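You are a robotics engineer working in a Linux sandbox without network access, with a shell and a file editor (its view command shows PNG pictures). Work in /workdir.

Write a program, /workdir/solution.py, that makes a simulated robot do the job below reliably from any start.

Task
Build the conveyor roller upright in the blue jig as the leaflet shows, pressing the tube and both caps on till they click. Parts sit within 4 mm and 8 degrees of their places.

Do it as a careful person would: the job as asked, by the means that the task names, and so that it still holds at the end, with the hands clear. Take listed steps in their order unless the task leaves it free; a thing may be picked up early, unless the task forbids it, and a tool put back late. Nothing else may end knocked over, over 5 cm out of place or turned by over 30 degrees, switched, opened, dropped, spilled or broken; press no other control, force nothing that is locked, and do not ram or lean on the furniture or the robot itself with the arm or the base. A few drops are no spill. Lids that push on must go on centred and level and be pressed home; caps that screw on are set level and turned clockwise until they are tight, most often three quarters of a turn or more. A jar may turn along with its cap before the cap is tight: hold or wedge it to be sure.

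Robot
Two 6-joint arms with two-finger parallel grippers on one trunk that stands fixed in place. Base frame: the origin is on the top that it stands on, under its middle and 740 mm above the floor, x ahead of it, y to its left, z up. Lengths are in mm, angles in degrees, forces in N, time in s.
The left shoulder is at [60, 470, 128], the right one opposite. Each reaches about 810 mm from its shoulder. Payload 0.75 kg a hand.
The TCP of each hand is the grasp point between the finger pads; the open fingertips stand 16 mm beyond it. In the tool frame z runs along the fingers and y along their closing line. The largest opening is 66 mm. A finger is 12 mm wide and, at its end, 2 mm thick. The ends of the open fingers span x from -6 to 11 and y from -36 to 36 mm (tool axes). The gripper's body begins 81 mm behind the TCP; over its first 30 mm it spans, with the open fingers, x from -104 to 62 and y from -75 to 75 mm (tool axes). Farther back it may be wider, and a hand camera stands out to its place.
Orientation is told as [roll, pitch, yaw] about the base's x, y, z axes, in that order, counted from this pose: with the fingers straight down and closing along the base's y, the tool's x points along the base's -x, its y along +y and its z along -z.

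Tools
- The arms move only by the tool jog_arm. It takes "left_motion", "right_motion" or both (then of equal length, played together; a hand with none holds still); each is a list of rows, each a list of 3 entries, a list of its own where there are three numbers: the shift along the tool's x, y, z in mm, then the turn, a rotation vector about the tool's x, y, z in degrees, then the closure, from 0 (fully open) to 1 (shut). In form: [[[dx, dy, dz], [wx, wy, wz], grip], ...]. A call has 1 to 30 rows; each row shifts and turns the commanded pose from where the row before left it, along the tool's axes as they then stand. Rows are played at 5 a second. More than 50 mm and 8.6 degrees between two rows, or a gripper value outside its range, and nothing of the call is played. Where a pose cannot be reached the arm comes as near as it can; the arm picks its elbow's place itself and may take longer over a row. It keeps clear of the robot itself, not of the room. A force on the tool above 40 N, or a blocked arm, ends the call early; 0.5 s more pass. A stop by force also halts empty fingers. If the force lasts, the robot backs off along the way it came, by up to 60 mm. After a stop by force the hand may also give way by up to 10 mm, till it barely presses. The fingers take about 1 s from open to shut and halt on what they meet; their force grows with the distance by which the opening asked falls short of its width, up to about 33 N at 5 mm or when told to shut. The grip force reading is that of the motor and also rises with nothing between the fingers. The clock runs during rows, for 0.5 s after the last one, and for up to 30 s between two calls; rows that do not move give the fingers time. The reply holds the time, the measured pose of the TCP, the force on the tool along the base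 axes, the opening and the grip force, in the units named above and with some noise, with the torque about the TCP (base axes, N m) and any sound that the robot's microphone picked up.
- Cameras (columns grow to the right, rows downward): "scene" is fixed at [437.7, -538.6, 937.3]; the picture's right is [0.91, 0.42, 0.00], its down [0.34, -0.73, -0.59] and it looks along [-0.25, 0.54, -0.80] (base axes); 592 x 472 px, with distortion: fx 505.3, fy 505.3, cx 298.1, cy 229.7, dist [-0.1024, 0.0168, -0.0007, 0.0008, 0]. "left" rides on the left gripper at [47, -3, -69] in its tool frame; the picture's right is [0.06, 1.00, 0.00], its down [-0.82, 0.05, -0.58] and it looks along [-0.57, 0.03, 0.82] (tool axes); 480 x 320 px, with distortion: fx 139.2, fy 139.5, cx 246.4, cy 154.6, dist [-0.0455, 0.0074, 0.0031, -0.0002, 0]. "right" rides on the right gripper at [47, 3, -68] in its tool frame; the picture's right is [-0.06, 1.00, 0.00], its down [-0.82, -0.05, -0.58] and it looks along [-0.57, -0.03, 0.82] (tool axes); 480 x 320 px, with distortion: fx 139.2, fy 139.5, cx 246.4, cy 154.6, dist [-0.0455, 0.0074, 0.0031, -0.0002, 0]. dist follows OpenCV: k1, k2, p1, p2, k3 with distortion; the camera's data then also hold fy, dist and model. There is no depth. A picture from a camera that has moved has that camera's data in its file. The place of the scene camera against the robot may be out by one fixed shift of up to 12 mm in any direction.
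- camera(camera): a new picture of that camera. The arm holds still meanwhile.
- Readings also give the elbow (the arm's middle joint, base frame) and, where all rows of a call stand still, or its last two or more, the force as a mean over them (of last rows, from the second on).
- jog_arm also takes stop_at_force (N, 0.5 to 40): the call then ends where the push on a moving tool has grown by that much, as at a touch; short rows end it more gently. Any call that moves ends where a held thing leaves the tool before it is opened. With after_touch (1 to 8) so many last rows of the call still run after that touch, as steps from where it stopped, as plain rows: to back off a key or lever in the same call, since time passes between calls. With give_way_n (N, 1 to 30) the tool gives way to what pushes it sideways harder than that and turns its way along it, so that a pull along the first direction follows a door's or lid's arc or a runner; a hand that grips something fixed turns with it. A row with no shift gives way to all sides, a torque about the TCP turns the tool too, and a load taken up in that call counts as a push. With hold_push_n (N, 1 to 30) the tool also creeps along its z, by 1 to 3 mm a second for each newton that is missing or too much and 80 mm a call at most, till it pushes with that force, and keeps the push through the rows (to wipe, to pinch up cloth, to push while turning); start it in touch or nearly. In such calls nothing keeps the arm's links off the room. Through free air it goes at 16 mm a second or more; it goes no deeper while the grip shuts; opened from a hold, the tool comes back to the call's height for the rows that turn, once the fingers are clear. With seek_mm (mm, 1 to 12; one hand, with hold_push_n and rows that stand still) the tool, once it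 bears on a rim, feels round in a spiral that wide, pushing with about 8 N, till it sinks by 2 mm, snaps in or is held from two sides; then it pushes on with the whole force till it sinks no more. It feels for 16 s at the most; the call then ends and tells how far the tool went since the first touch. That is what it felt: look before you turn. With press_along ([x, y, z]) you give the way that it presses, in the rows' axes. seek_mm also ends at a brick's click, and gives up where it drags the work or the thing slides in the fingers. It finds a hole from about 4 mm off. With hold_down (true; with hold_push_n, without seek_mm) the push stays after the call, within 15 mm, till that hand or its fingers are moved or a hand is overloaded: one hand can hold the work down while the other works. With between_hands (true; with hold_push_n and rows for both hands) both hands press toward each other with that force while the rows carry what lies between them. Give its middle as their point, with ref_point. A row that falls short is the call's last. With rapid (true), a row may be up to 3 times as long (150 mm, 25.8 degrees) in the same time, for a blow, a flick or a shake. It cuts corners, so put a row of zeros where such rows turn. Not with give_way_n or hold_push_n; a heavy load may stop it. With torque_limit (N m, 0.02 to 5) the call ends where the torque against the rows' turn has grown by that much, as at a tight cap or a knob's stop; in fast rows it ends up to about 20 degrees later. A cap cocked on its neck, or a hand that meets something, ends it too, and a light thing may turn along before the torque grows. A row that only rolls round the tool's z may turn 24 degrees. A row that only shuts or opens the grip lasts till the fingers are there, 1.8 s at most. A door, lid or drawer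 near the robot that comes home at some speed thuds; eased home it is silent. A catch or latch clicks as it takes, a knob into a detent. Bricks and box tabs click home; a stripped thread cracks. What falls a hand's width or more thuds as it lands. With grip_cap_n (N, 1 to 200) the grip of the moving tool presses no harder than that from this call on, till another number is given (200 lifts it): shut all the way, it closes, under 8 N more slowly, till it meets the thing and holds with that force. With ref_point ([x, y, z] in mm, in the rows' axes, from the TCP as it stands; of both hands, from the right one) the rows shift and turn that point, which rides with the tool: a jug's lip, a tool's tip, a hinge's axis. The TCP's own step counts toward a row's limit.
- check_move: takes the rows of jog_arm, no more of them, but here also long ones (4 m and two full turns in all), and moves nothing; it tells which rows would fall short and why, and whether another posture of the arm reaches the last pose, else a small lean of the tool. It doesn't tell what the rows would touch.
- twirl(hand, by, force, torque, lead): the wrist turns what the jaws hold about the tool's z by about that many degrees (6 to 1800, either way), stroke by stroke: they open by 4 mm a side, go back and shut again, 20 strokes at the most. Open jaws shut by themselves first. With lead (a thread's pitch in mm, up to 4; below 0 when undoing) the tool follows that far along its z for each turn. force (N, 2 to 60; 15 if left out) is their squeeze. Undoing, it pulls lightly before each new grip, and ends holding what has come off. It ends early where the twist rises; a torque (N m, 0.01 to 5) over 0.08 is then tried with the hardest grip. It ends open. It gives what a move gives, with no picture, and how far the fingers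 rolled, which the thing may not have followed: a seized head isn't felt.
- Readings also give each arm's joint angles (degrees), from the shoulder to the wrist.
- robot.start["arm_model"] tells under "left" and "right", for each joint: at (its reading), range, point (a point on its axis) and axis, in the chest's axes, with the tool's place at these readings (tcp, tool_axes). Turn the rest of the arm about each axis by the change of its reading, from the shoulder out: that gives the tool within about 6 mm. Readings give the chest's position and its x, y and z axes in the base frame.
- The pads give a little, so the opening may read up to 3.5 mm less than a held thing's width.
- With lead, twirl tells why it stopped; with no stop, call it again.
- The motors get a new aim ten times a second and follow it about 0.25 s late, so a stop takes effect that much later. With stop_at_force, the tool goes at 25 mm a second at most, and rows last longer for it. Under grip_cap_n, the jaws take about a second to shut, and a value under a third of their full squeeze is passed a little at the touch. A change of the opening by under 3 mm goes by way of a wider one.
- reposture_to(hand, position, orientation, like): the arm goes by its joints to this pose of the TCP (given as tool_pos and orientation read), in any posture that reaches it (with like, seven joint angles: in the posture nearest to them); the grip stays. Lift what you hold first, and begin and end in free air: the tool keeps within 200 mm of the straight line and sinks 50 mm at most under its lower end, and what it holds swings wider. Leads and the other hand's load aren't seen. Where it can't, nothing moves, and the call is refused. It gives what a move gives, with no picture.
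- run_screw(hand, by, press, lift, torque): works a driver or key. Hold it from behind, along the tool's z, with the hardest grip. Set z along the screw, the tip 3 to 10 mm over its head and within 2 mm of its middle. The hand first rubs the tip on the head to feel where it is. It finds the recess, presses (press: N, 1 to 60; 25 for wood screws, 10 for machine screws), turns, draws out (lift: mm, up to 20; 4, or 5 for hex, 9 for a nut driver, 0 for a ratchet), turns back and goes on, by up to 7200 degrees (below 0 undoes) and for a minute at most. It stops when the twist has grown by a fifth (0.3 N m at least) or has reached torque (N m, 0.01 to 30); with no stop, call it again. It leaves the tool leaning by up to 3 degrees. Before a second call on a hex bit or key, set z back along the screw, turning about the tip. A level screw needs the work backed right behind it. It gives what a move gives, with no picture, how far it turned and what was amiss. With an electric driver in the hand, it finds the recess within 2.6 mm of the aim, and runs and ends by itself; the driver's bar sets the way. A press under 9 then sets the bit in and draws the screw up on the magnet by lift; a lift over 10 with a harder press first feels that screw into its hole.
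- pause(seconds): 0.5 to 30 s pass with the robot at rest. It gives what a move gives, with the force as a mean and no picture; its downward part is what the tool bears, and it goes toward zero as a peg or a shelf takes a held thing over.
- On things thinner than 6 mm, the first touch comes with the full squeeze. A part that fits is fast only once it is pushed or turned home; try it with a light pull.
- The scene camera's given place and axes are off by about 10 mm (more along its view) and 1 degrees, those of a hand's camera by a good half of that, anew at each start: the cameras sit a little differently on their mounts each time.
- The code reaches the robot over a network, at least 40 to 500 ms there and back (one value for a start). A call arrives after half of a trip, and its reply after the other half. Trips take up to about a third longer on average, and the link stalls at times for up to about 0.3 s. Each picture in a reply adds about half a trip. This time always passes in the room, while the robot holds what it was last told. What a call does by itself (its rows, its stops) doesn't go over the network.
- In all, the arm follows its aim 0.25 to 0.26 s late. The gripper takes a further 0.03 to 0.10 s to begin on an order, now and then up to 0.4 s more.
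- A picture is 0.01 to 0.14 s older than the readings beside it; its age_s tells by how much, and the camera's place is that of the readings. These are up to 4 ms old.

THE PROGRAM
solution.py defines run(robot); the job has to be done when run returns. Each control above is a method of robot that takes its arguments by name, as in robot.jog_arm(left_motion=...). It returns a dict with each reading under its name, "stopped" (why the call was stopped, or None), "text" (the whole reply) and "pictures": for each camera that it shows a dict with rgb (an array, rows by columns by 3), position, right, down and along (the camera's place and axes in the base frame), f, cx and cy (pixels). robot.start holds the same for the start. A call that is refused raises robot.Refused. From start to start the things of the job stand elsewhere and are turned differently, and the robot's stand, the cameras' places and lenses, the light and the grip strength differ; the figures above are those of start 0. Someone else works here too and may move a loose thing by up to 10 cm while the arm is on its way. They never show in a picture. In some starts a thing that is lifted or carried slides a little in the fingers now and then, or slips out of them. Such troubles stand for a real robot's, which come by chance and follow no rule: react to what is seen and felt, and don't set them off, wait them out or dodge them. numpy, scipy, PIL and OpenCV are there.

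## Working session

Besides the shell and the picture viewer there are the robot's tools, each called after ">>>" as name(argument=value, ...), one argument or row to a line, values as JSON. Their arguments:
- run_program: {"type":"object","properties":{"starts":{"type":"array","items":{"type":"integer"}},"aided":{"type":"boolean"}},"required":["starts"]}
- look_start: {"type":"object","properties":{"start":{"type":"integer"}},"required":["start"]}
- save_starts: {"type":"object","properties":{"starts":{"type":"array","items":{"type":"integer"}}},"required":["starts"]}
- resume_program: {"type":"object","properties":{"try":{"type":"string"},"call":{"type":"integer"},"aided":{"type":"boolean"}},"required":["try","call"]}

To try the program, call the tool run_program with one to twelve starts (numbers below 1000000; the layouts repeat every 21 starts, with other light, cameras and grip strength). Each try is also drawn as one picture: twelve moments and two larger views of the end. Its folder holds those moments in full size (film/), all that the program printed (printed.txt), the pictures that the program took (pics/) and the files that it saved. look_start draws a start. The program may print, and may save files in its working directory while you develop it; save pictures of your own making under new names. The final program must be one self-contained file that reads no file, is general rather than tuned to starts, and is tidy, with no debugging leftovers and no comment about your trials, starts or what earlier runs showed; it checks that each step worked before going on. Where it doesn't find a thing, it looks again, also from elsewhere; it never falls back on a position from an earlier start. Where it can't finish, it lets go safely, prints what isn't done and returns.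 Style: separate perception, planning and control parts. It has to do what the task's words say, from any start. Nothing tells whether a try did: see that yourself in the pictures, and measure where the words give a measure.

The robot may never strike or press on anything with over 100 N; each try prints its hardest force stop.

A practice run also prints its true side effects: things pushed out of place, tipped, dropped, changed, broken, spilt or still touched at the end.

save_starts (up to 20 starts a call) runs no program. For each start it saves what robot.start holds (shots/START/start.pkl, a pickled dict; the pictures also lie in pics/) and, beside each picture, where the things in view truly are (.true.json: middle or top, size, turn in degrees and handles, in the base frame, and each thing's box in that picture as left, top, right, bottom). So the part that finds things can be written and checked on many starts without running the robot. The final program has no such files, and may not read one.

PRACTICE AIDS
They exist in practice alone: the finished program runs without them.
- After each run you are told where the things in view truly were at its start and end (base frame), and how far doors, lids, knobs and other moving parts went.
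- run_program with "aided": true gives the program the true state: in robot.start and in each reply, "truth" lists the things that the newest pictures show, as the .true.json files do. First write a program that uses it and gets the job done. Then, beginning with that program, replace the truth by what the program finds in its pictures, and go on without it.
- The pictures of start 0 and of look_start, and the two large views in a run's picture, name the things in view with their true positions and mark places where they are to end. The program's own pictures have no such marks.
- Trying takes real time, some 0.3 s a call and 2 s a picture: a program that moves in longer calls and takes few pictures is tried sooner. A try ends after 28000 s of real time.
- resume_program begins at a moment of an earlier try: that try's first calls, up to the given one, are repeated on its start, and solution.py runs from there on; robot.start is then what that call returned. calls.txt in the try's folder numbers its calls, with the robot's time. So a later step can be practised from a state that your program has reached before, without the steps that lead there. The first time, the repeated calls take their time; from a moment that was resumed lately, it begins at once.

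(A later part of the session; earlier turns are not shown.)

```bash
cd /workdir/dev; cat src/40_plan*
```

```text
# ---------------------------------------------------------------------------------------------
# Planning: what stands where, how to grip, and which way to go
# ---------------------------------------------------------------------------------------------

GRIPPER = np.array([(x, y, -97, 16) for x in (-88, -54, -20, 14, 46) for y in (-59, -30, 0, 30, 59)
                    if abs(y) < 40 or -30 < x < 30]
                   + [(46, 0, -78, 22), (-80, 0, -125, 34), (0, 0, -125, 45), (0, 0, -165, 40)], float)
FINGER = vec([4, 2, 11, 6], [2, 4, -1, 9], [1, 8, -16, 12], [0, 14, -33, 16], [-2, 20, -53, 21], [-2, 20, -72, 23])
YAWS = np.arange(-165.0, 181, 15)
SLANTS = np.arange(-180.0, 180, 5)
ROLLS = (0, -15, 15, -28, 28)      # for gripping a thick part that has rolled against something
MOUNTABLE = (SLANTS >= -40) & (SLANTS <= 60)
HANGING = 170.0      # where a fallen spindle is gripped, so that it swings upright as it is lifted
DETOUR = 6.0         # the cost of putting a part down and gripping it again
DRAG = 90.0          # how far a part is slid that lies where it can't be gripped
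APPROACH = 24.0      # how far above its first gate a part is brought up


def slant_of(axis, R):
    """The lean that a hand with axes R would need, for a part gripped with that axis to stand upright."""
    return np.degrees(np.arctan2(-R[..., 0] @ axis, -R[..., 2] @ axis))


def tip_depth(lean):
    """How far the fingertips reach below the pads."""
    lean = np.radians(np.minimum(abs(lean), 60))
    return 7 * np.cos(lean) + 5 * np.sin(lean)


def gripping(part, pose, yaw, lean, roll=0, along=None):
    """The stance(s) in which the part is gripped when it has that pose, so far `along` its axis.

    Unless told, a part that stands is gripped for mounting, and one that has fallen is gripped for turning it over.
    """
    angles = np.stack(np.broadcast_arrays(yaw, lean, roll), -1)
    depth = tip_depth(angles[..., 1])
    if along is None:
        along = part.tips + depth if pose.stands else HANGING if part.shape is SPINDLE else part.shape.height / 2
    pads = pose.p + (along + 0 * depth)[..., None] * pose.axis
    pads[..., 2] = np.maximum(pads[..., 2], part.shape.bottom(pose) + depth + 1.5)
    return np.concatenate([pads - hand_axes(yaw, lean, roll) @ PADS, angles], -1)


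def raised(stance, by):
    way = way_out(stance[..., 3], stance[..., 5])
    return stance + np.multiply.outer(by, np.concatenate([way, 0 * way], -1))


def wide_for(part):
    """The opening with which the fingers go past the part."""
    return min(2 * part.shape.radius + 22, MAX_OPENING)


def hover_rise(part, pose):
    """How far above the grip the hand takes its first look."""
    return 75.0 + max(part.shape.height - part.tips - 16, 0) * pose.stands


def clear_rise(part, pose):
    """How far above the grip the fingertips are just clear of the part."""
    shape = part.shape
    return 9.0 + (shape.height - part.tips if pose.stands else shape.middle(pose)[2] - shape.bottom(pose) + 8)


def yaw_for(pose, yaw):
    """The yaw nearest to the given one at which the fingers close across a part with that pose."""
    return yaw + wrap(2 * (azimuth(pose.axis) - yaw)) / 2 if pose.lies else yaw


def peep_shift(part, yaw, lean):
    """The level shift of the hand that lets its camera see past a held part to what lies under it."""
    if part.shape is SPINDLE:      # its shiny foot only shows well against the jig's plate
        far = np.interp(lean, (-20, 0, 30), (34, 28, 17))
    else:
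        far = part.shape.radius + np.interp(lean, (-50, 0, 15, 30), (54, 14, 14, -10))
    return swivel(yaw, 0)[..., 0] * np.asarray(far)[..., None]


def lowest_foot(part, slant):
    """How low the hand can take the part's foot: to its seat, or till the spindle nears the palm."""
    return np.maximum(part.seat, SPINDLE_TOP - 80 - part.tips - tip_depth(slant))


def repetition(stances, tried):
    """The cost of being like stances that didn't work before."""
    gaps = (stances - earlier for earlier in tried)
    return sum(4 * np.exp(-(np.linalg.norm(gap[..., :2], axis=-1) / 50) ** 2 - (wrap(gap[..., 3]) / 30) ** 2
                          - ((gap[..., 4:] / 15) ** 2).sum(-1)) for gap in gaps)


class Planner:
    """Judges stances and ways for one arm.

    `skew` is how its hand truly stands against its readings; `other_arm` lists bodies;
    `slack` scales what is kept in reserve from the joints' limits and from things.
    """

    def __init__(self, side, kin, skew, other_arm, cell, slack=1.0):
        self.side, self.kin, self.skew, self.cell, self.slack = side, kin, skew, cell, slack
        self.other_arm = other_arm

    def assess(self, stances, opening, bodies, straddled=(), load=None):
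        """Joint angles and least clearance at the stances.

        The fingers may be close to the `straddled` bodies. `load` holds points of a held part, in the tool frame.
        """
        tool, bodies = pose_of(stances), bodies + MAST + self.other_arm
        q = self.kin.joints(tool @ self.skew.inverse())
        elbow, wrist, _ = self.kin.links(q)
        forearm = wrist[..., None, :] + np.linspace(0, 1, 7)[:, None] * (elbow - wrist)[..., None, :]
        spheres = np.vstack([GRIPPER] + [(FINGER + vec(0, opening / 2, 0, 0)) * vec(1, side, 1, 1) for side in (-1, 1)]
                            + ([] if load is None else [np.c_[load, 0 * load[:, 0]]]))
        centres = tool.p[..., None, :] + spheres[:, :3] @ np.swapaxes(tool.R, -1, -2)
        gripper = centres[..., :len(GRIPPER), :]
        gaps = [gap_to(centres, bodies + ARM_BASES) - spheres[:, 3],
                3 * (gap_to(gripper, straddled) - GRIPPER[:, 3]) + 4, gripper[..., 2] - GRIPPER[:, 3],
                gap_to(forearm, bodies + list(straddled)) - 32]
        return q, np.concatenate(gaps, -1).min(-1)

    def strain(self, q, gap):
        """The cost of being near the joints' limits and near things."""
        margin = self.kin.margin(q)
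        return (np.maximum(14 - margin, 0) / 4) ** 2 + (np.maximum(35 - gap, 0) / 7) ** 2

    def cost(self, stances, opening, bodies, straddled=()):
        """The cost of going through the stances (first index), infinite where that can't be done."""
        q, gap = self.assess(stances, opening, bodies, straddled)
        _, _, _, yaw, lean, roll = np.moveaxis(self.kin.polar(stances[0]), -1, 0)
        ease = (yaw / 70) ** 2 + (lean / np.where(lean > 0, 17, 10)) ** 2 + (yaw * lean / 1200) ** 2 + (roll / 10) ** 2
        possible = ((self.kin.margin(q) > 4 * self.slack) & (gap > 6 * self.slack)).all(0) & (np.ptp(q, axis=0).max(-1) < 100)
        return np.where(possible, self.strain(q, gap).max(0) + ease, np.inf)

    def holds(self, part, pose, slants=SLANTS, along=None, tried=(), rolls=0):
        """For each slant, the best stance for taking the part up or putting it down in that pose, and its cost."""
        yaws = azimuth(pose.axis) + vec(0, 180) if pose.lies else YAWS
        yaws, rolls = (a.ravel() for a in np.meshgrid(yaws, rolls))
        leans = wrap(slants[:, None] - slant_of(UP if part.shape is SPINDLE else pose.axis, hand_axes(yaws, 0, rolls)))
        stances, costs = gripping(part, pose, yaws, leans, rolls, along), np.full(leans.shape, np.inf)
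        usable = (leans > -52) & (leans < 62)
        if usable.any():
            rises = vec(0, 0.3, 1, 2.6 if part.shape is SPINDLE and pose.lies else 0.6) * hover_rise(part, pose)
            costs[usable] = self.cost(raised(stances[usable], rises), wide_for(part),
                                      self.cell.surroundings(part) + self.cell.stack(), [(part.shape, pose)])
        costs += repetition(stances, tried)
        return stances[np.arange(len(slants)), costs.argmin(1)], costs.min(1)

    def viewpoints(self, part, place, tried=()):
        """Two stances for a close look at a part near that place, from above and from further back, and their cost."""
        yaw, lean = (a.ravel() for a in np.meshgrid(YAWS, np.arange(-10.0, 31, 10)))
        height = 75 + np.clip(part.shape.height, 45, 100)
        stances = np.array([np.c_[place + height * UP - (back + 2 * lean[:, None]) * swivel(yaw, 0)[..., 0], yaw, lean, 0 * yaw]
                            for back in (0, 50)])
        costs = self.cost(stances, MAX_OPENING, self.cell.surroundings(part) + self.cell.stack()) + repetition(stances[0], tried)
        return stances[:, costs.argmin()], costs.min()

    def drags(self, part, on_bench, tried=()):
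        """Two stances between which a lying part is slid into the open, and their cost.

        The fingers shut along its axis: on its two ends if it is short, else behind it, to push it lengthwise.
        """
        shape, pose, bodies = part.shape, self.cell.loose[part], self.cell.surroundings(part) + self.cell.stack()
        lengthwise, short = azimuth(pose.axis), shape.height < MAX_OPENING - 12
        heading, across, lean, aside = (a.ravel() for a in np.meshgrid(
            lengthwise + np.arange(0, 360, 30 if short else 180), (-90, 90), (-25, 0, 25), np.arange(-2, 3) * shape.radius / 3))
        way = swivel(heading, 0)[..., 0]
        reaches = np.linspace(0, DRAG, 4) if short else np.linspace(-MAX_OPENING, DRAG - 30, 6) - shape.height / 2
        stances = np.repeat(gripping(part, pose, lengthwise + across, lean)[None], len(reaches), 0)
        stances[..., :3] += np.multiply.outer(reaches, way) + aside[:, None] * np.cross(UP, pose.axis)
        goals = shape.middle(pose) * vec(1, 1, 0) + DRAG * way
        cramped = np.maximum(100 - gap_to(goals + 10 * UP, bodies + MAST + ARM_BASES), 0) / 10
        costs = self.cost(stances, MAX_OPENING, bodies) + repetition(stances[0], tried) + cramped ** 2
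        costs += abs(aside) * (0.5 if short else 2) + 30 * ~on_bench(goals)
        return stances[[0, -1], costs.argmin()], costs.min()

    def mounts(self, part, slants, tried=()):
        """For each slant, the best yaw for putting the part on the stack, and its cost."""
        slants = np.asarray(slants, float)[:, None]
        above = gripping(part, self.cell.jig.shifted((part.entry + APPROACH) * UP), YAWS, slants)
        peeping, lowest, leaving = above.copy(), above.copy(), above.copy()
        peeping[..., :3] += peep_shift(part, YAWS, slants)
        lowest[..., 2] += lowest_foot(part, slants) - part.entry - APPROACH
        leaving[..., 2] = OVER_STACK
        costs = self.cost(np.stack([above, peeping, (above + lowest) / 2, lowest, leaving]), wide_for(part),
                          self.cell.surroundings(part), self.cell.stack()) + repetition(above, tried)
        return YAWS[costs.argmin(1)], np.where(abs(slants[:, 0]) < 80, costs.min(1), np.inf)

    def headroom(self, stance, opening, load=None):
        """How far the hand can go straight up from the stance."""
        rises = np.arange(0.0, 300, 5)
        bodies = [body for body in self.cell.surroundings() if body[0] is LEAFLET]
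        q, gap = self.assess(raised(stance, rises), opening, bodies, load=load)
        margin = self.kin.margin(q)
        return rises[np.cumprod((margin > min(2, margin[0] - 1)) & (gap > min(10, gap[0] - 2))).sum() - 1]

    def route(self, start, goal, opening, bodies, load=None):
        """Legs (arrays of stances) from one stance to another that keep clear of things, or None."""
        ends = self.kin.polar(np.array([start, goal]))
        ways = []
        for height in (0, 130, 190, 250, 300, 340):
            for radius in (900, 500, 430, 360, 290):
                vias = np.c_[ends[:, 0].clip(max=radius), ends[:, 1], ends[:, 2].clip(min=height)]
                ways += [[ends[0], *np.c_[vias, angles], ends[1]] for angles in (ends[:, 3:], [(0, 10, 0)] * 2)]
        ways = np.unique(ways, axis=0)
        counts = (8, 22, 8)
        paths = self.kin.stance(np.concatenate(
            [np.linspace(ways[:, k], ways[:, k + 1], count, axis=1) for k, count in enumerate(counts)], 1))
        q, gap = self.assess(paths, opening, bodies, load=load)
        steps = np.diff(paths, axis=1)
        level = np.linalg.norm(steps[..., :2], axis=-1)
        length = np.hypot(level, steps[..., 2]) + 1.5 * abs(steps[..., 3:]).sum(-1)
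        # Loose parts may have been moved since they were seen, so level travel is better done above them all.
        ceiling = max([0] + [shape.height for shape, _ in bodies if shape in (PULLEY, TUBE, BEARING_CAP)]) + 25
        under = 16 if load is None else max(load[:, 2].max(), 16)
        low = ramp(paths[:, 1:, 2] - under, ceiling, ceiling - 50)
        cost = (length * (1 + 1.5 * self.strain(q, gap)[:, 1:]) + 2 * level * low).sum(1)
        margin = self.kin.margin(q)
        safe = ((gap.min(1) > np.minimum(12, gap[:, [0, -1]].min(1) - 2))
                & (margin.min(1) > np.minimum(1, margin[:, [0, -1]].min(1) - 1))
                & (abs(np.diff(q, axis=1)).max((1, 2)) < 50))
        if not safe.any():
            return None
        best = paths[np.where(safe, cost, np.inf).argmin()]
        return [leg for leg in np.split(best, np.cumsum(counts)[:-1]) if abs(leg[-1] - leg[0]).max() > 0.5]


# A move takes a part, gripped as if it had `pose`, either `direct` to the stack or to a rest on the bench.
Move = namedtuple("Move", "cost side pose stance direct")
# A rest is a pose on the bench, with the costs of holding the part there (by side and slant) and of going on from there.
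Rest = namedtuple("Rest", "pose holds onward")


def free_places(cell, part, near, on_bench):
    """Some roomy places on the bench, well apart, for setting the part down."""
    places = level_grid(200, 360, 20) + vec(220, 0, 0)
    room = np.minimum(*(gap_to(places + z * UP, cell.surroundings(part) + cell.stack() + ARM_BASES + MAST) for z in (5, 100)))
    merit = np.minimum(room, 90) - 0.1 * np.linalg.norm(places - cell.jig.p, axis=1) - 0.1 * np.linalg.norm(places - near, axis=1)
    merit[(room < max(part.shape.radius, part.shape.height / 2) + 22) | ~on_bench(places)] = -np.inf
    while np.isfinite(merit.max()):
        place = places[merit.argmax()]
        merit[np.linalg.norm(places - place, axis=1) < 70] = -np.inf
        yield place


def mount_costs(planners, part):
    """By side and slant, the cost of putting the part on the stack."""
    costs = np.full((len(planners), len(SLANTS)), np.inf)
    costs[:, MOUNTABLE] = [planner.mounts(part, SLANTS[MOUNTABLE])[1] for planner in planners]
    return costs


def rest_costs(rests):
    """By side and slant, the cost of going on by way of the best of the rests."""
    return np.min([rest.holds + rest.onward for rest in rests], 0) if rests else np.inf


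def rests_for(planners, part, near, on_bench):
    """The rests for a part: standing, from where it goes to the stack, and lying, from where it is stood up."""
    def holds(pose, along=None):
        return np.array([planner.holds(part, pose, along=along)[1] for planner in planners])

    def rests(attitudes, onward):
        for pose in (attitude.shifted(place) for place in places for attitude in attitudes):
            yield Rest(pose, holds(pose, part.shape.height / 2), DETOUR + min((holds(pose) + onward).min(), 500))

    places = list(islice(free_places(planners[0].cell, part, near, on_bench), 7))
    upright = list(rests(standing(), mount_costs(planners, part)))
    return upright + list(rests(lying(part.shape, range(0, 360, 30), part.shape.tilts[:1]), rest_costs(upright)))


def next_move(planners, part, on_bench, tried=()):
    """The next move for a loose part: straight to the stack if that goes well, else by way of the bench."""
    def moves(onward, direct):
        for held in (pose, part.shape.flipped(pose)) if part.reversible and pose.lies else (pose,):
            stances, costs = zip(*(planner.holds(part, held, tried=tried, rolls=rolls) for planner in planners))
            costs = np.array(costs) + onward
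            side, slant = np.unravel_index(costs.argmin(), costs.shape)
            yield Move(costs[side, slant], planners[side].side, held, stances[side][slant], direct)

    pose = planners[0].cell.loose[part]
    rolls = ROLLS if pose.lies and part.shape.radius > 20 else 0
    options = list(moves(mount_costs(planners, part) if pose.stands or part.shape is SPINDLE else np.inf, True))
    if options[0].cost > 10 and part.shape is not SPINDLE:
        options += moves(rest_costs(rests_for(planners, part, pose.p, on_bench)), False)
    best = min(options, key=lambda move: move.cost)
    return best if np.isfinite(best.cost) else None
```

```bash
cd /workdir/dev; cat src/70_job.py
```

```text
# ---------------------------------------------------------------------------------------------
# The job
# ---------------------------------------------------------------------------------------------

SIDES = {"left": -1, "right": 1}      # the way that each arm swings toward the middle
LOOKOUTS = ((290, 0), (290, 40), (290, 80), (200, 75))      # distance from the shoulder, bearing toward the middle
MORE_LOOKOUTS = ((400, 60), (400, 30), (400, 0), (240, -30))
LOOKOUT_HEIGHT = 330.0


class Attempts:
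    """What has been tried in vain on one part."""

    def __init__(self):
        self.stances = []            # in which it couldn't be gripped, put on or seen
        self.mirages = []            # places where it seemed to be, and wasn't
        self.misses = 0              # grips that failed where it is now
        self.deliveries = 0          # in its present grip
        self.searches = 0            # that found nothing on the bench
        self.touched = False         # whether the fingers have been down at it
        self.disturbed = False       # whether it may have fallen over since it was last seen closely


class Job:
    STEPS = 60        # allowed for each part; three do when all goes well
    SEARCHES = 6      # that may come to nothing, before a part is taken to have left the bench

    def __init__(self, robot):
        self.link, self.cell = Link(robot), Cell()
        self.hands = {side: Hand(self.link, side) for side in SIDES}
        self.side = "left"           # the hand at work; the other one is parked
        self.pictures = []           # of the survey, as Colours
        self.stack = None            # the stack as a Target, while the hand is at it
        self.jigs = {}               # side: where that arm last measured the jig
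        self.move = None
        self.tried = Attempts()
        self.unheard = 0             # latches that were given up on

    @property
    def hand(self):
        return self.hands[self.side]

    @property
    def open_latches(self):
        return sum(part.clicks for part in self.cell.mounted) - self.link.snaps + self.link.pops - self.unheard

    # Getting about

    def lookout(self, side, radius=290, bearing=0):
        return self.hands[side].arm.kin.stance(vec(radius, SIDES[side] * bearing, LOOKOUT_HEIGHT, 0, 0, 0))

    def planner(self, side, slack=1.0):
        other = next(s for s in SIDES if s != side)
        kin = self.hands[other].arm.kin
        elbow, wrist, tool = kin.links(kin.joints(pose_of(self.lookout(other))))
        other_arm = rods((kin.shoulder, elbow, 35), (elbow, wrist, 35), (wrist, tool.p - 90 * tool.axis, 100))
        return Planner(side, self.hands[side].arm.kin, self.hands[side].eye.skew, other_arm, self.cell, slack)

    def planners(self, slack=1.0):
        return [self.planner(side, slack) for side in SIDES]

    def travel(self, goal):
        hand, self.stack = self.hand, None
        bodies = self.cell.surroundings() + self.cell.stack()
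        legs = self.planner(self.side).route(stance_of(hand.pose), goal, hand.arm.opening, bodies, hand.bulk)
        if legs is None:
            raise Mishap("there is no clear way")
        hand.follow(legs)

    def park(self):
        if norm(self.hand.pose.p - self.lookout(self.side)[:3]) > 25:
            self.travel(self.lookout(self.side))

    def switch_to(self, side):
        if side != self.side:
            self.park()
            self.side = side

    def back_off(self):
        """After a mishap: lets go of what is on the stack already, and goes straight up."""
        hand = self.hand
        if hand.load and self.stack and hand.is_through(self.stack, hand.load.part.gates[0]):
            return hand.let_go(OVER_STACK)
        hand.relax()
        if not hand.load:
            hand.open(MAX_OPENING)
        lowest = hand.pose.apply(hand.bulk)[:, 2].min() if hand.load else hand.pose.p[2] - 16
        room = self.planner(self.side).headroom(stance_of(hand.pose), hand.arm.opening, hand.bulk)
        hand.rise(np.clip(OVER_STACK - 16 - lowest, 0, room))

    # Finding things

    def scene_view(self):
        return View(self.link.picture("scene"))

    def tour(self, side, lookouts):
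        """Takes a picture from each of the lookouts, which are above everything on the bench, and parks the hand."""
        hand, views = self.hands[side], []
        for lookout in lookouts + (None,):
            ends = hand.arm.kin.polar(np.array([stance_of(hand.pose), self.lookout(side, *lookout or ())]))
            hand.follow([hand.arm.kin.stance(np.linspace(*ends, 30))])
            if lookout:
                views.append(hand.look())
        return views

    def survey(self, thorough=False):
        """Calibrates the cameras and maps the bench, from more lookouts if something is missing."""
        views = []
        for hand in self.hands.values():
            hand.open(MAX_OPENING)
        for lookouts in (LOOKOUTS, MORE_LOOKOUTS):
            for side in SIDES:
                views += self.tour(side, lookouts)
            calibrated = [hand.eye.calibrate([v for v in views if v.eye is hand.eye]) for hand in self.hands.values()]
            self.pictures = [colours_of(view) for view in views + [self.scene_view()]]
            cell = map_cell(self.pictures)
            if all(calibrated) and cell and len(cell.loose) == len(PARTS) and not thorough:
                break
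        if not cell:
            raise Mishap("the blue jig wasn't found")
        self.cell = cell

    def on_bench(self, places):
        around = places[:, None] + circle(45, 0, 8)[0]
        return np.max([p.at(p.pixels(around), BENCH) for p in self.pictures], 0).mean(1) > 0.8

    def views_all_round(self):
        yield [self.hand.look()]
        self.park()
        yield [self.scene_view()] + self.tour(self.side, LOOKOUTS)
        for lookouts in (LOOKOUTS, MORE_LOOKOUTS):
            for side in SIDES:
                if (side, lookouts) != (self.side, LOOKOUTS):
                    yield self.tour(side, lookouts)

    def search(self, part):
        """Looks for a part whose place isn't known: on the bench from ever more places, then in the holder and on the stack."""
        cell, tried, sightings = self.cell, self.tried, []
        hiders = cell.surroundings() + cell.stack() + MAST + [(part.shape, cell.jig.shifted(part.seat * UP))]
        for views in self.views_all_round():
            for view in views:
                sightings += spot_lost(colours_of(view, hiders), part.shape, cell.surroundings() + cell.stack(), tried.mirages)
            best = agreed(sightings)
            if best and best.score > PLAIN ** 3:
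                break
        if best and best.score > SURE ** 3:
            cell.loose[part], tried.disturbed = best.pose, True
            return
        tried.searches, tried.disturbed = tried.searches + 1, False
        if tried.searches % 3 == 0:
            tried.mirages.clear()
        if part.shape is SPINDLE and cell.holder and tried.searches % 2:
            cell.loose[part] = cell.holder.shifted(HOLDER_FLOOR * UP)
        else:
            self.look_over_stack(part)

    def take_turn(self, plan, slack=1.0):
        """Hands over to the arm for which `plan` gives the cheaper stances, and returns them; none if neither can."""
        options = {planner.side: plan(planner) for planner in self.planners(slack)}
        side = min(options, key=lambda side: options[side][1])
        stances, cost = options[side]
        self.tried.stances.append(stances[0])
        if not np.isfinite(cost):
            return []
        self.switch_to(side)
        return list(stances)

    def examine(self, part):
        """Takes two close looks at a part that may have fallen over, to see how it rests."""
        cell, tried, pictures = self.cell, self.tried, []
        place = part.shape.middle(cell.loose[part]) * vec(1, 1, 0)
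        for stance in self.take_turn(lambda planner: planner.viewpoints(part, place, tried.stances)):
            self.hand.open(MAX_OPENING)
            self.travel(stance)
            pictures.append(colours_of(self.hand.look(), cell.stack()))
        pose = pictures and recognise(pictures, part.shape, place)
        if not pose:
            self.lose(part)
        tried.stances.pop()
        cell.loose[part], tried.disturbed = part.shape.grounded(pose), False

    def lose(self, part):
        self.tried.mirages.append(part.shape.middle(self.cell.loose.pop(part)))
        raise Mishap(f"the {part.name} isn't where it seemed to be")

    def notice_moves(self, picture, parts, sought):
        """Follows those of the standing parts that someone has moved. Returns whether there were any."""
        cell, moved = self.cell, False
        for part in parts:
            pose = cell.loose[part]
            if part.shape is not SPINDLE and pose.stands and not spot_near(picture, part.shape, standing(), pose.p, 25):
                sighting = spot_near(picture, part.shape, standing(), pose.p, 140, cell.surroundings(part) + cell.stack())
                if sighting and (part is sought or sighting.score > 0.65):
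                    cell.loose[part], moved = sighting.pose, True
        return moved

    def find_again(self, part, expected):
        """From above where the part is expected: the target to grasp, or None if things have been moved."""
        cell, middle = self.cell, part.shape.middle(expected)
        picture = colours_of(self.hand.look(), cell.stack())
        if part.shape is SPINDLE and expected.stands:
            sighting = spot_near(picture, HOLDER, standing(range(0, 180, 10)), middle, 30)
            holder = sighting.pose if sighting else cell.holder
            bodies = [(HOLDER, holder), (SPINDLE, holder.shifted(HOLDER_FLOOR * UP))]
        else:
            sighting = spot_near(picture, part.shape, [part.shape.resting(expected.R)], middle, 30)
            bodies = [(part.shape, sighting.pose if sighting else expected)]
        target = Target(self.hand.eye, bodies, 4 if sighting else 8)
        found = target.update(picture.view, key=part.shape) and shows_colour(picture.view, part.shape, target.last_pose)
        if found:
            cell.loose[part] = target.last_pose.shifted(-target.level * UP)
        if self.notice_moves(picture, [other for other in cell.loose if other is not part or not found], part):
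            return None
        if not found:
            del cell.loose[part]
            raise Mishap(f"the {part.name} isn't where it was")
        return target

    # Handling a part

    def drag_out(self, part):
        """Slides a part that can't be gripped where it lies into the open. Returns whether there was a way."""
        cell, tried = self.cell, self.tried
        stances = self.take_turn(lambda planner: planner.drags(part, self.on_bench, tried.stances), 0.2)
        if stances:
            self.hand.open(MAX_OPENING)
            self.travel(raised(stances[0], 60))
            tried.misses, tried.disturbed = 0, True
            cell.loose[part] = cell.loose[part].shifted(DRAG * self.hand.drag(*map(pose_of, stances)))
        return bool(stances)

    def fetch(self, part):
        tried = self.tried
        moves = (next_move(self.planners(slack), part, self.on_bench, tried.stances) for slack in (1.0, 0.2))
        self.move = move = next(filter(None, moves), None)
        if (not move or tried.misses > 1) and self.cell.loose[part].lies and part.shape is not SPINDLE and self.drag_out(part):
            return
        if not move:
            del self.cell.loose[part]
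            raise Mishap(f"the {part.name} can't be reached")
        self.switch_to(move.side)
        hand = self.hand
        hand.open(wide_for(part))
        tried.stances.append(move.stance)
        self.travel(raised(move.stance, hover_rise(part, move.pose)))
        target = self.find_again(part, move.pose)
        if target:
            tried.touched, tried.misses = True, tried.misses + 1
            hand.grasp(part, target, *move.stance[3:])
        tried.stances.pop()
        if hand.load:
            tried.misses, tried.deliveries, tried.mirages = 0, 0, []
            if target.base.stands:
                hand.levels.append(target.level)
            hand.lift()

    def put_down(self, part):
        """Sets the load on the bench, so that it can best be taken on from there."""
        hand, options = self.hand, []
        planner, slants, along = self.planner(self.side, slack=0.5), vec(hand.load.slant), hand.load.pose.local(PADS)[2]
        for rest in rests_for(self.planners(), part, hand.pose.p, self.on_bench):
            (stance,), (cost,) = planner.holds(part, rest.pose, slants, along, self.tried.stances)
            options.append((cost + rest.onward, stance))
        cost, stance = min(options, key=lambda option: option[0], default=(np.inf, None))
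        if not np.isfinite(cost):
            raise Mishap(f"there is no place to put the {part.name} down")
        self.tried.stances.append(stance)
        self.travel(raised(stance, 40))
        hand.load.update(hand.look())
        self.cell.loose[part], self.tried.disturbed = hand.set_down(), True
        self.tried.stances.pop()

    def visit_stack(self, stance):
        """Goes to a stance over the jig and begins to measure the stack afresh."""
        self.travel(stance)
        jig, levels = self.jigs.get(self.side, self.cell.jig), self.hand.levels
        bodies = self.cell.stack(jig.shifted((np.mean(levels or 0) - jig.p[2]) * UP))
        self.stack = Target(self.hand.eye, bodies, 4 if self.side in self.jigs else 7, 1 if levels else 3)

    def deliver(self, part):
        hand, tried = self.hand, self.tried
        self.cell.loose.pop(part, None)
        if not self.move.direct:
            return self.put_down(part)
        (yaw,), (cost,) = self.planner(self.side, slack=0).mounts(part, [hand.load.slant], tried.stances)
        tried.deliveries += 1
        if part.shape is not SPINDLE and (tried.deliveries > 3 or not np.isfinite(cost)):
            return self.put_down(part)
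        if not np.isfinite(cost):
            raise Mishap(f"the {part.name} can't be put on as it is held")
        foot = self.jigs.get(self.side, self.cell.jig).p + (part.entry + APPROACH + 4) * UP
        tried.stances.append(stance_of(hand.holding(foot, yaw)))
        self.visit_stack(stance_of(hand.holding(foot + peep_shift(part, yaw, hand.load.slant), yaw)))
        hand.watch(self.stack, part.gates[0])
        hand.peep(self.stack, yaw)
        self.jigs[self.side] = self.stack.base
        self.put_on(yaw)

    def put_on(self, yaw):
        self.hand.thread(self.stack, yaw)
        self.hand.push_home(self.stack)
        self.hand.let_go(OVER_STACK)

    def look_over_stack(self, part):
        """Takes an empty hand over the stack, in a stance in which it could press the part."""
        leans = SLANTS[MOUNTABLE]
        options = [(cost, planner.side, yaw, lean) for planner in self.planners()
                   for lean, yaw, cost in zip(leans, *planner.mounts(part, leans, self.tried.stances))]
        _, side, yaw, lean = min(options)
        self.switch_to(side)
        stance = gripping(part, self.jigs.get(side, self.cell.jig), yaw, lean)
        stance[2] = OVER_STACK + 8
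        self.tried.stances.append(stance)
        self.hand.open(wide_for(part))
        self.visit_stack(stance)

    def inspect(self, part):
        """From over the stack: sees whether the part is at its seat, and takes it on if it is stuck higher up."""
        hand, stack, self.stack = self.hand, self.stack, None
        stack.add((part.shape, stack.base.shifted((part.seat + 2) * UP)), lean=1.0, rise=6)
        view = hand.watch(stack, part.shape)
        if not shows_colour(view, part.shape, stack.last_pose, 0.55):
            raise Mishap(f"the {part.name} isn't on the stack")
        if part.shape is PULLEY or stack.last_pose.p[2] - stack.base.p[2] - part.seat < 8:
            self.cell.mounted.append(part)
            return
        print(f"The {part.name} isn't at its seat; taking it further down.")
        yaw, lean = stance_of(hand.pose)[3:5]
        try:
            hand.grasp(part, stack, yaw, lean)
        finally:
            stack.remove_last()
            self.stack = stack
        self.put_on(yaw)

    def press_again(self, part):
        print(f"A latch is open; pressing the {part.name} again.")
        self.look_over_stack(part)
        hand, stack = self.hand, self.stack
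        hand.watch(stack, stack.last_shape)
        hand.grasp(part, stack, *stance_of(hand.pose)[3:5])
        hand.push_home(stack)
        hand.let_go(OVER_STACK)

    # The order of things

    def advance(self, part):
        """Takes the next step toward getting the part to its seat."""
        if self.hand.load:
            self.deliver(part)
        elif part.clicks and self.open_latches < 0:      # one more has snapped shut than the mounted parts have
            self.cell.mounted.append(part)
        elif part in self.cell.loose and self.tried.disturbed:
            self.examine(part)
        elif part in self.cell.loose:
            self.fetch(part)
        elif self.stack:
            self.inspect(part)
        elif part.shape is SPINDLE and not self.tried.touched:      # it is in its holder, wherever that is
            self.park()
            self.survey(thorough=True)
        else:
            self.search(part)

    def attempt(self, step, part):
        try:
            step(part)
        except Mishap as mishap:
            print(f"Trying again: {mishap}.")
            self.safely(self.back_off)

    def mount(self, part):
        """Gets the part to its seat, and then presses till every latch so far has been heard to hold."""
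        self.tried, snaps = Attempts(), self.link.snaps
        for _ in range(self.STEPS):
            if part not in self.cell.mounted and self.tried.searches < self.SEARCHES:
                self.attempt(self.advance, part)
        if part not in self.cell.mounted:
            raise Mishap(f"the {part.name} couldn't be mounted")
        self.tried, pressed = Attempts(), []
        while self.open_latches > 0 and len(pressed) < 6:
            silent = part.clicks and self.link.snaps == snaps and len(pressed) < 3
            pressed.append(part if silent else min((p for p in self.cell.mounted if p.clicks), key=pressed.count))
            self.attempt(self.press_again, pressed[-1])
        self.unheard += self.open_latches

    @staticmethod
    def safely(step, *arguments):
        try:
            step(*arguments)
        except Mishap as mishap:
            print(f"Going on, though {mishap}.")

    def clear_hands(self):
        if self.hand.load:
            self.safely(self.put_down, self.hand.load.part)
        self.safely(self.park)
        if self.hand.load:
            self.safely(self.hand.set_down)
            self.safely(self.park)

    def build(self):
        try:
            self.survey()
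            for part in PARTS:
                self.mount(part)
        except Mishap as mishap:
            left = [part.name for part in PARTS if part not in self.cell.mounted]
            print(f"Giving up, as {mishap}. Not mounted: {', '.join(left)}.")
        else:
            print("The roller is built" + (", but not every latch was heard to hold." if self.unheard > 0 else "."))
        if self.cell.jig:
            self.clear_hands()


def run(robot):
    Job(robot).build()
```

```bash
cd /workdir/dev; cat src/50_arm.py src/60_hand.py
```

```text
# ---------------------------------------------------------------------------------------------
# Control: moving an arm with soft, sticky joints
# ---------------------------------------------------------------------------------------------

class Mishap(Exception):
    """A step didn't work out."""


class Link:
    """Calls the robot, and counts the latches that are heard to snap shut and to pop open."""

    def __init__(self, robot):
        self.robot, self.start = robot, robot.start
        self.snaps = self.pops = 0

    def call(self, tool, **arguments):
        try:
            reply = getattr(self.robot, tool)(**arguments)
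        except self.robot.Refused as refusal:
            raise Mishap(f"the robot refused: {refusal}") from None
        heard = str(reply.get("heard"))
        self.snaps += heard.count("snap") + heard.count("click")
        self.pops += heard.count("pop")
        return reply

    def picture(self, camera):
        return self.call("camera", camera=camera)["pictures"][camera]


class Friction:
    """Belief about each joint's dead band: its middle (reading minus command) and its half width.

    Outside the band a joint follows its command; inside, it only creeps toward the middle.
    """

    USUAL = vec(0.2, 1.0, 0.6, 0.2, 0.35, 0.3)
    CREEP = vec(0.16, 0.06, 0.14, 0.22, 0.2, 0.2)      # share of the way per second
    WANDER = vec(1.0, 3.0, 2.0, 1.0, 1.5, 1.0)         # how much a change of posture shifts the middle
    STILL = vec(0.02, 0.05, 0.05, 0.05, 0.05, 0.1)     # errors that are let be

    def __init__(self):
        self.middles = np.arange(-4, 4.01, 0.04)[None, None, :]
        scales = np.exp(np.linspace(-0.8, 0.8, 11))
        self.widths = self.USUAL[:, None, None] * scales[None, :, None]
        self.width_prior = np.exp(-0.5 * (np.log(scales) / 0.3) ** 2)[None, :, None]
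        self.reset(0.3)

    def reset(self, spread):
        self.belief = np.tile(self.width_prior * np.exp(-0.5 * (self.middles / spread) ** 2), (6, 1, 1))
        self.belief /= self.belief.sum((1, 2), keepdims=True)

    def response(self, pull, seconds):
        held = np.clip(pull, -self.widths, self.widths)
        return pull - held * np.exp(-self.CREEP * seconds)[:, None, None]

    def learn(self, before, old_command, waited, command, after, travelled):
        """Takes in that the joints went from `before` to `after`, the tool having come `travelled` mm."""
        fresh = 1 - np.exp(-travelled / 400 - 0.01)
        for j in range(6):
            blurred = cv2.GaussianBlur(self.belief[j], (0, 1), (0.03 + 0.0008 * travelled * self.WANDER[j]) / 0.04, sigmaY=0.01)
            self.belief[j] = (1 - fresh) * blurred + fresh * blurred.sum(0) * self.width_prior[0] / self.width_prior.sum()
        q = before[:, None, None]
        if travelled < 15:
            q = q + self.response(old_command[:, None, None] + self.middles - q, waited)
        q = q + self.response(command[:, None, None] + self.middles - q, 1.0)
        self.belief = self.belief / (1 + ((q - after[:, None, None]) / (0.16 if travelled < 15 else 0.3)) ** 2) ** 3 + 1e-12
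        self.belief /= self.belief.sum((1, 2), keepdims=True)

    @property
    def middle(self):
        return (self.belief * self.middles).sum((1, 2))

    def command(self, goal, now, boldness):
        """Joint command that should bring the joints from `now` to `goal`."""
        width, way = (self.belief * self.widths).sum((1, 2)), goal - now
        lead = np.minimum(np.maximum(abs(way) - self.STILL, 0) * (1 / self.CREEP - 1), width * (1 - self.CREEP))
        return goal + np.sign(way) * lead * boldness - self.middle


class Arm:
    """Moves one arm to poses as its joints read them."""

    BEARING = 12.0      # N of upward force; friction alone reads less

    def __init__(self, link, side):
        self.link, self.side = link, side
        self.reply = link.start
        self.kin = Kinematics(self.reply["arm_model"][side], vec(0, 0, self.reply["chest position"][2]))
        self.friction = Friction()
        self.sent = self.pose                # the pose last commanded
        self.closure = 0.0

    @property
    def pose(self):
        angles = self.reply[self.side + "_orientation"]
        return Pose(self.reply[self.side + "_tool_pos"],
                    Rotation.from_euler("xyz", angles, degrees=True).as_matrix() @ FINGERS_DOWN)

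    @property
    def opening(self):
        return float(self.reply[self.side + "_gripper_width"])

    @property
    def push(self):
        """How hard the tool seems to press down."""
        return float(self.reply[self.side + "_contact_force"][2])

    def call(self, tool, **arguments):
        self.reply = self.link.call(tool, **arguments)
        return self.reply

    def play(self, poses, rest=0, **options):
        """Commands the poses, one a row. Returns why the arm stopped early, or None."""
        rows, last = [], self.sent
        for pose in poses:
            step = last.inverse() @ pose
            count = 1 + int(max(norm(step.p) / 48, norm(rotvec(step.R)) / 8.4))
            step = Pose().toward(step, 1 / count)
            rows += [[step.p.tolist(), rotvec(step.R).tolist(), self.closure]] * count
            for _ in range(count):
                last = last @ step
        rows += [[[0, 0, 0], [0, 0, 0], self.closure]] * rest
        for first in range(0, len(rows), 30):
            reply = self.call("jog_arm", **{self.side + "_motion": rows[first:first + 30]}, **options)
            if reply["stopped"] or "out of reach" in reply["text"]:
                self.anchor()
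                return reply["stopped"] or "it can't go that far"
        self.sent = last
        return None

    def anchor(self):
        """Sets the command to where the arm is, for the robot may have shifted it by itself."""
        self.sent = self.pose
        try:
            self.call("reposture_to", hand=self.side, position=self.reply[self.side + "_tool_pos"],
                      orientation=self.reply[self.side + "_orientation"], like=self.reply[self.side + "_joint angles"])
        except Mishap:
            self.friction.reset(1.0)

    def move(self, goals, speed=25.0, learn=True, boldness=1.0):
        """Goes through the poses in straight lines, at `speed` mm a row."""
        last, poses, travelled = self.pose, [], 0.0
        began, old_command = self.reply["time"], self.kin.joints(self.sent)
        before = q = self.kin.joints(last)
        for goal in goals:
            length = max(norm(goal.p - last.p), norm(rotvec(last.R.T @ goal.R)) * speed / 6.0, 1e-6)
            count = int(np.ceil(length / speed))
            for i in range(count):
                before, q = q, self.kin.joints(last.toward(goal, (i + 1) / count))
                poses.append(self.kin.forward(self.friction.command(q, before, boldness)))
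            last, travelled = goal, travelled + length
        stopped = self.play(poses)
        if learn and not stopped and self.push < self.BEARING:
            waited = max(self.reply["time"] - began - 0.2 * len(poses) - 0.9, 0)
            self.friction.learn(before, old_command, waited, self.kin.joints(self.sent), self.kin.joints(self.pose), travelled)
        return stopped

    def grip(self, opening):
        self.closure = float(np.clip(1 - opening / MAX_OPENING, 0, 1))
        return self.play([], rest=2)


# ---------------------------------------------------------------------------------------------
# Control: what one hand can do
# ---------------------------------------------------------------------------------------------

class Hand:
    """An arm with its camera. Its poses are true ones: the readings with the skew taken out."""

    HELD_UP = 4.5       # mm behind its command, at which a sinking hand bears on something
    LIGHT = 3.0         # N of grip, in which the spindle swings but doesn't slide
    PRESSING = 25.0     # N, at which the fingers begin to slide on a part

    def __init__(self, link, side):
        self.link, self.arm = link, Arm(link, side)
        self.eye = Eye(link.start["pictures"][side], self.arm.pose)
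        self.load = None
        self.snaps = 0               # that had been heard when the load was gripped
        self.levels = []             # the height of the bench in this arm's readings, as seen from close by

    @property
    def pose(self):
        return self.arm.pose @ self.eye.skew

    @property
    def foot(self):
        return self.pose.apply(self.load.pose.p)

    @property
    def bulk(self):
        return self.load.points if self.load else None

    @property
    def clicked(self):
        return self.link.snaps > self.snaps

    def look(self):
        return self.eye.view(self.link.picture(self.arm.side), self.arm.opening)

    def watch(self, target, key=None):
        """Measures the load and the target anew; with a `key` shape, that has to show well."""
        view = self.look()
        # Right over a hole, the hole's edge would be taken for the spindle's foot.
        if self.load and (key or self.load.part.shape is not SPINDLE) and not self.load.update(view):
            self.check(self.arm.play([], rest=2))
            if key:
                raise Mishap(f"the {self.load.part.name} doesn't show in the fingers")
        found = target.update(view, self.load, key)
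        if key and not (found and (self.load or shows_colour(view, key, target.pose_of(key)))):
            raise Mishap("the camera doesn't show what was expected")
        return view

    def check(self, stopped):
        if self.load and (stopped or self.arm.opening < self.load.part.width - 5):
            self.arm.play([], rest=5)
            if self.arm.opening < 4:
                name, self.load = self.load.part.name, None
                raise Mishap(f"the {name} left the fingers")
        if stopped:
            raise Mishap(f"the arm stopped: {stopped}")

    def go(self, *poses, **options):
        self.check(self.arm.move([pose @ self.eye.skew.inverse() for pose in poses], **options))

    def follow(self, legs):
        for leg in legs:
            stride = max(1, int(22 / (np.linalg.norm(np.diff(leg, axis=0) * vec(1, 1, 1, 4, 4, 4), axis=1).max() + 1e-6)))
            self.go(*(pose_of(stance) for stance in leg[:0:-stride][::-1]))

    def settle(self, goal, aside, upward=4.0):
        """Brings the load's foot, or else the pads, that near to where they are with the hand at the goal."""
        point = self.load.pose.p if self.load else PADS
        for boldness in 0.85 ** np.arange(6):
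            miss = self.pose.apply(point) - goal.apply(point)
            near = norm(miss[:2]) < aside and abs(miss[2]) < upward and norm(rotvec(self.pose.R.T @ goal.R)) < 1.5
            if near or self.arm.push > self.arm.BEARING:
                return
            self.go(goal, speed=12.0, boldness=boldness)

    def relax(self):
        """Takes the strain off the joints, so that they neither creep nor press."""
        self.go(self.pose, learn=False)

    def rise(self, by, step=20.0):
        self.go(self.pose.shifted(by * UP), speed=step, learn=False)

    def lower(self, goal, step, learn=True, whence=UP):
        """Sinks straight to the goal, a step at a time. Returns False where something holds the hand up."""
        height = self.pose.p[2] - goal.p[2]
        for left in np.linspace(height, 0, max(int(np.ceil(height / step)), 1) + 1)[1:]:
            before = self.pose.p[2]
            self.go(goal.shifted(left * whence / whence[2]), learn=learn)
            behind, sunk = self.pose.p[2] - goal.p[2] - left, before - self.pose.p[2]
            if behind > self.HELD_UP / (2 if self.arm.push > self.arm.BEARING else 1) and sunk < 0.6 * step:
                return False
        return True

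    def open(self, opening):
        self.load = None
        self.check(self.arm.grip(opening))

    def grasp(self, part, target, yaw, lean, roll=0):
        """Closes in on the part, one of the target's bodies, from above, looking again on the way, and grips it."""
        def grip():
            pose = target.pose_of(part.shape)
            return pose_of(gripping(part, pose, yaw_for(pose, yaw), lean, roll))

        thin = part.shape is SPINDLE and target.last_pose.lies      # it shows poorly, and the bench has to be felt
        clear = clear_rise(part, target.pose_of(part.shape)) * way_out(yaw, roll)
        key = None if thin else target.last_shape
        self.go(grip().shifted(clear), speed=12.0)
        self.watch(target, key)
        self.settle(grip().shifted(clear), 2.5)
        if not self.lower(grip(), 10.0, whence=clear) and not thin:
            raise Mishap(f"the fingers can't get down to the {part.name}")
        self.watch(target, key)
        for _ in range(3):
            self.settle(grip(), 1.2, 1.2)
            self.relax()
            if self.pose.p[2] > grip().p[2] - 1.5:
                break
        if thin:
            self.lower(self.pose.shifted(-12 * UP), 2.5, learn=False)
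            self.relax()
        pose, self.snaps = self.pose.inverse() @ target.pose_of(part.shape), self.link.snaps
        self.check(self.arm.grip(0))
        widest = part.width if target.pose_of(part.shape).stands else 2 * part.shape.radius
        if not part.width - 5.3 < self.arm.opening < widest + 3.7:
            raise Mishap(f"the fingers missed the {part.name}")
        self.load = Load(part, pose.shifted(vec(0, -pose.apply(pose.local(PADS)[2] * UP)[1], 0)))

    def drag(self, start, end):
        """Comes down at one pose, shuts, slides slowly to the other, opens and goes up. Returns the direction."""
        self.lower(start, 10.0)
        self.open(0)
        self.go(end.shifted((self.pose.p[2] - start.p[2] + 2) * UP), speed=6.0, learn=False)
        self.open(MAX_OPENING)
        self.rise(60)
        return unit(end.p - start.p)

    def lift(self):
        """Lifts the load off the bench. The spindle is eased out of its holder, and goes high as it may have slid."""
        start, spindle = self.pose, self.load.part.shape is SPINDLE
        if spindle and (start @ self.load.pose).lies:
            self.swing_up()
        else:
            for height in (5, 10, 15, 20, 25, 30, 45, 95) if spindle else (8, 45):
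                self.go(start.shifted(height * UP), speed=10.0)
        self.load.update(self.look())

    def swing_up(self):
        """Lifts a lying spindle by one end, in a grip so light that it swings upright."""
        try:
            self.check(self.arm.play([], rest=5, grip_cap_n=self.LIGHT))
            self.go(self.pose.shifted((HANGING + 45) * UP), speed=10.0)
            self.check(self.arm.play([], rest=5))
        finally:
            self.arm.play([], rest=5, grip_cap_n=200)
        hanging = self.load.pose.turned(rotvec(swing(self.load.pose.axis, self.pose.R[2])), PADS)
        self.load.pose = hanging.shifted(Load.SLIDE * hanging.axis)      # slides are looked for downward only

    def holding(self, foot, yaw):
        """The pose in which the hand holds its load upright with its foot at that point."""
        R = hand_axes(yaw, self.load.slant)
        R = swing(R @ self.load.pose.axis, UP) @ R
        return Pose(foot - R @ self.load.pose.p, R)

    def peep(self, stack, yaw):
        """Looks past the load at the first gate, from close by."""
        part = self.load.part
        foot = stack.gate_of(part.gates[0]) + 20 * UP + peep_shift(part, yaw, self.load.slant)
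        self.go(self.holding(foot, yaw), speed=12.0)
        self.watch(stack, part.gates[0])

    def depth_in(self, stack, gate):
        """How far past the gate the load is taken before it is pushed home."""
        return min(14.0, stack.gate_of(gate)[2] - stack.base.p[2] - self.load.part.seat - 5)

    def is_through(self, stack, gate):
        way = stack.gate_of(gate) - self.foot
        return self.clicked or (way[2] > self.depth_in(stack, gate) - 3 and norm(way[:2]) < 12)

    def enter(self, stack, gate, yaw):
        """Sets the load over the gate by eye, and takes it down till it is in or is held up."""
        def over(height):
            return self.holding(stack.gate_of(gate) + height * UP, yaw)

        if gate is self.load.part.gates[0]:
            self.go(over(18), speed=10.0)
        elif not self.lower(over(13), 10.0):
            return
        self.watch(stack)
        if self.lower(over(6), 4.5):
            self.settle(over(5), 1.1)
            self.lower(over(-self.depth_in(stack, gate)), 3.5, learn=False)

    def feel_in(self):
        """Lets the load, which bears on a rim, feel for the way in."""
        self.relax()
        if not self.arm.play([], rest=3, hold_push_n=10, seek_mm=5, press_along=(-self.arm.sent.R[2]).tolist()):
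            self.arm.anchor()
        self.check(None)

    def thread(self, stack, yaw):
        """Takes the load down through the gates that are still ahead of it."""
        part = self.load.part
        for gate in part.gates:
            for attempt in range(3):
                if self.is_through(stack, gate):
                    break
                if attempt:
                    self.rise(stack.gate_of(gate)[2] + 20 - self.foot[2], 10.0)
                    if gate is part.gates[0]:
                        self.peep(stack, yaw)
                self.enter(stack, gate, yaw)
                if part.shape is not SPINDLE and not self.is_through(stack, gate):      # the spindle would only swivel
                    self.feel_in()
            if not self.is_through(stack, gate):
                raise Mishap(f"the {part.name} doesn't go on")

    def push_home(self, stack):
        """Takes the load down the stack to its seat, and presses it till it clicks if it is to.

        A harder or sideways push can pry an earlier latch open, so the push grows slowly and is kept in line.
        """
        part, start = self.load.part, self.pose
        depth = self.foot[2] - stack.base.p[2] - lowest_foot(part, self.load.slant)
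        if depth > 10:
            self.lower(start.shifted((7 - depth) * UP), 10.0, learn=False)
        for _ in range(0 if part.shape is PULLEY else 30):
            way = start.p - self.pose.p
            if self.clicked or way[2] > depth + 7 or self.arm.push > (self.PRESSING if part.clicks else self.arm.BEARING):
                return
            self.check(self.arm.play([self.arm.sent.shifted(vec(*0.6 * way[:2].clip(-2, 2), -1.5))]))

    def let_go(self, height):
        """Opens, and goes straight up till the hand is at that height."""
        opening = wide_for(self.load.part)
        self.relax()
        self.open(opening)
        self.rise(max(height - self.pose.p[2], 10), 15.0)
        self.arm.anchor()

    def set_down(self):
        """Lowers the load till the bench bears it, and lets go. Returns its pose."""
        part = self.load.part
        self.lower(self.pose.shifted((12 - part.shape.bottom(self.pose @ self.load.pose)) * UP), 10.0)
        self.lower(self.pose.shifted(-24 * UP), 3.5, learn=False)
        pose = self.pose @ self.load.pose
        self.let_go(self.pose.p[2] + hover_rise(part, pose))
        return part.shape.grounded(pose)
```

```bash
cd /workdir/runs; cat 038_start1011/printed.txt; grep -n "==\|!!" 038_start1011/debug.txt | cut -c1-220 | head -70
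```

```text
Trying again: the camera doesn't show what was expected.
The roller is built.
21:== fetch spindle left real 59 truth ([304.0, -276.0, 104.0], 0)
49:== deliver spindle right real 94 truth ([305.0, -275.0, 198.0], 0)
86:== inspect spindle right real 142 truth ([131.0, -25.0, 110.0], 0)
88:== fetch pulley right real 143 truth ([155.0, -160.0, 23.0], 0)
103:== fetch pulley right real 160 truth ([94.0, -149.0, 23.0], 0)
110:== fetch pulley right real 170 truth ([94.0, -149.0, 23.0], 0)
129:== deliver pulley right real 198 truth ([94.0, -148.0, 67.0], 0)
170:== inspect pulley right real 254 truth ([131.0, -25.0, 65.0], 0)
172:== fetch tube right real 255 truth ([37.0, -134.0, 50.0], 0)
191:== deliver tube right real 278 truth ([37.0, -135.0, 95.0], 0)
240:   !! jog_arm call 201 t 247.7 stopped None heard snap
246:== fetch yellow cap right real 338 truth ([232.0, 77.0, 14.0], 0)
268:== deliver yellow cap right real 362 truth ([233.0, 77.0, 59.0], 0)
312:   !! jog_arm call 258 t 302.8 stopped None heard snap
318:== fetch red cap right real 424 truth ([402.0, -149.0, 10.0], 0)
337:== deliver red cap right real 448 truth ([402.0, -149.0, 56.0], 1)
364:   !! jog_arm call 299 t 349.2 stopped None heard snap
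```

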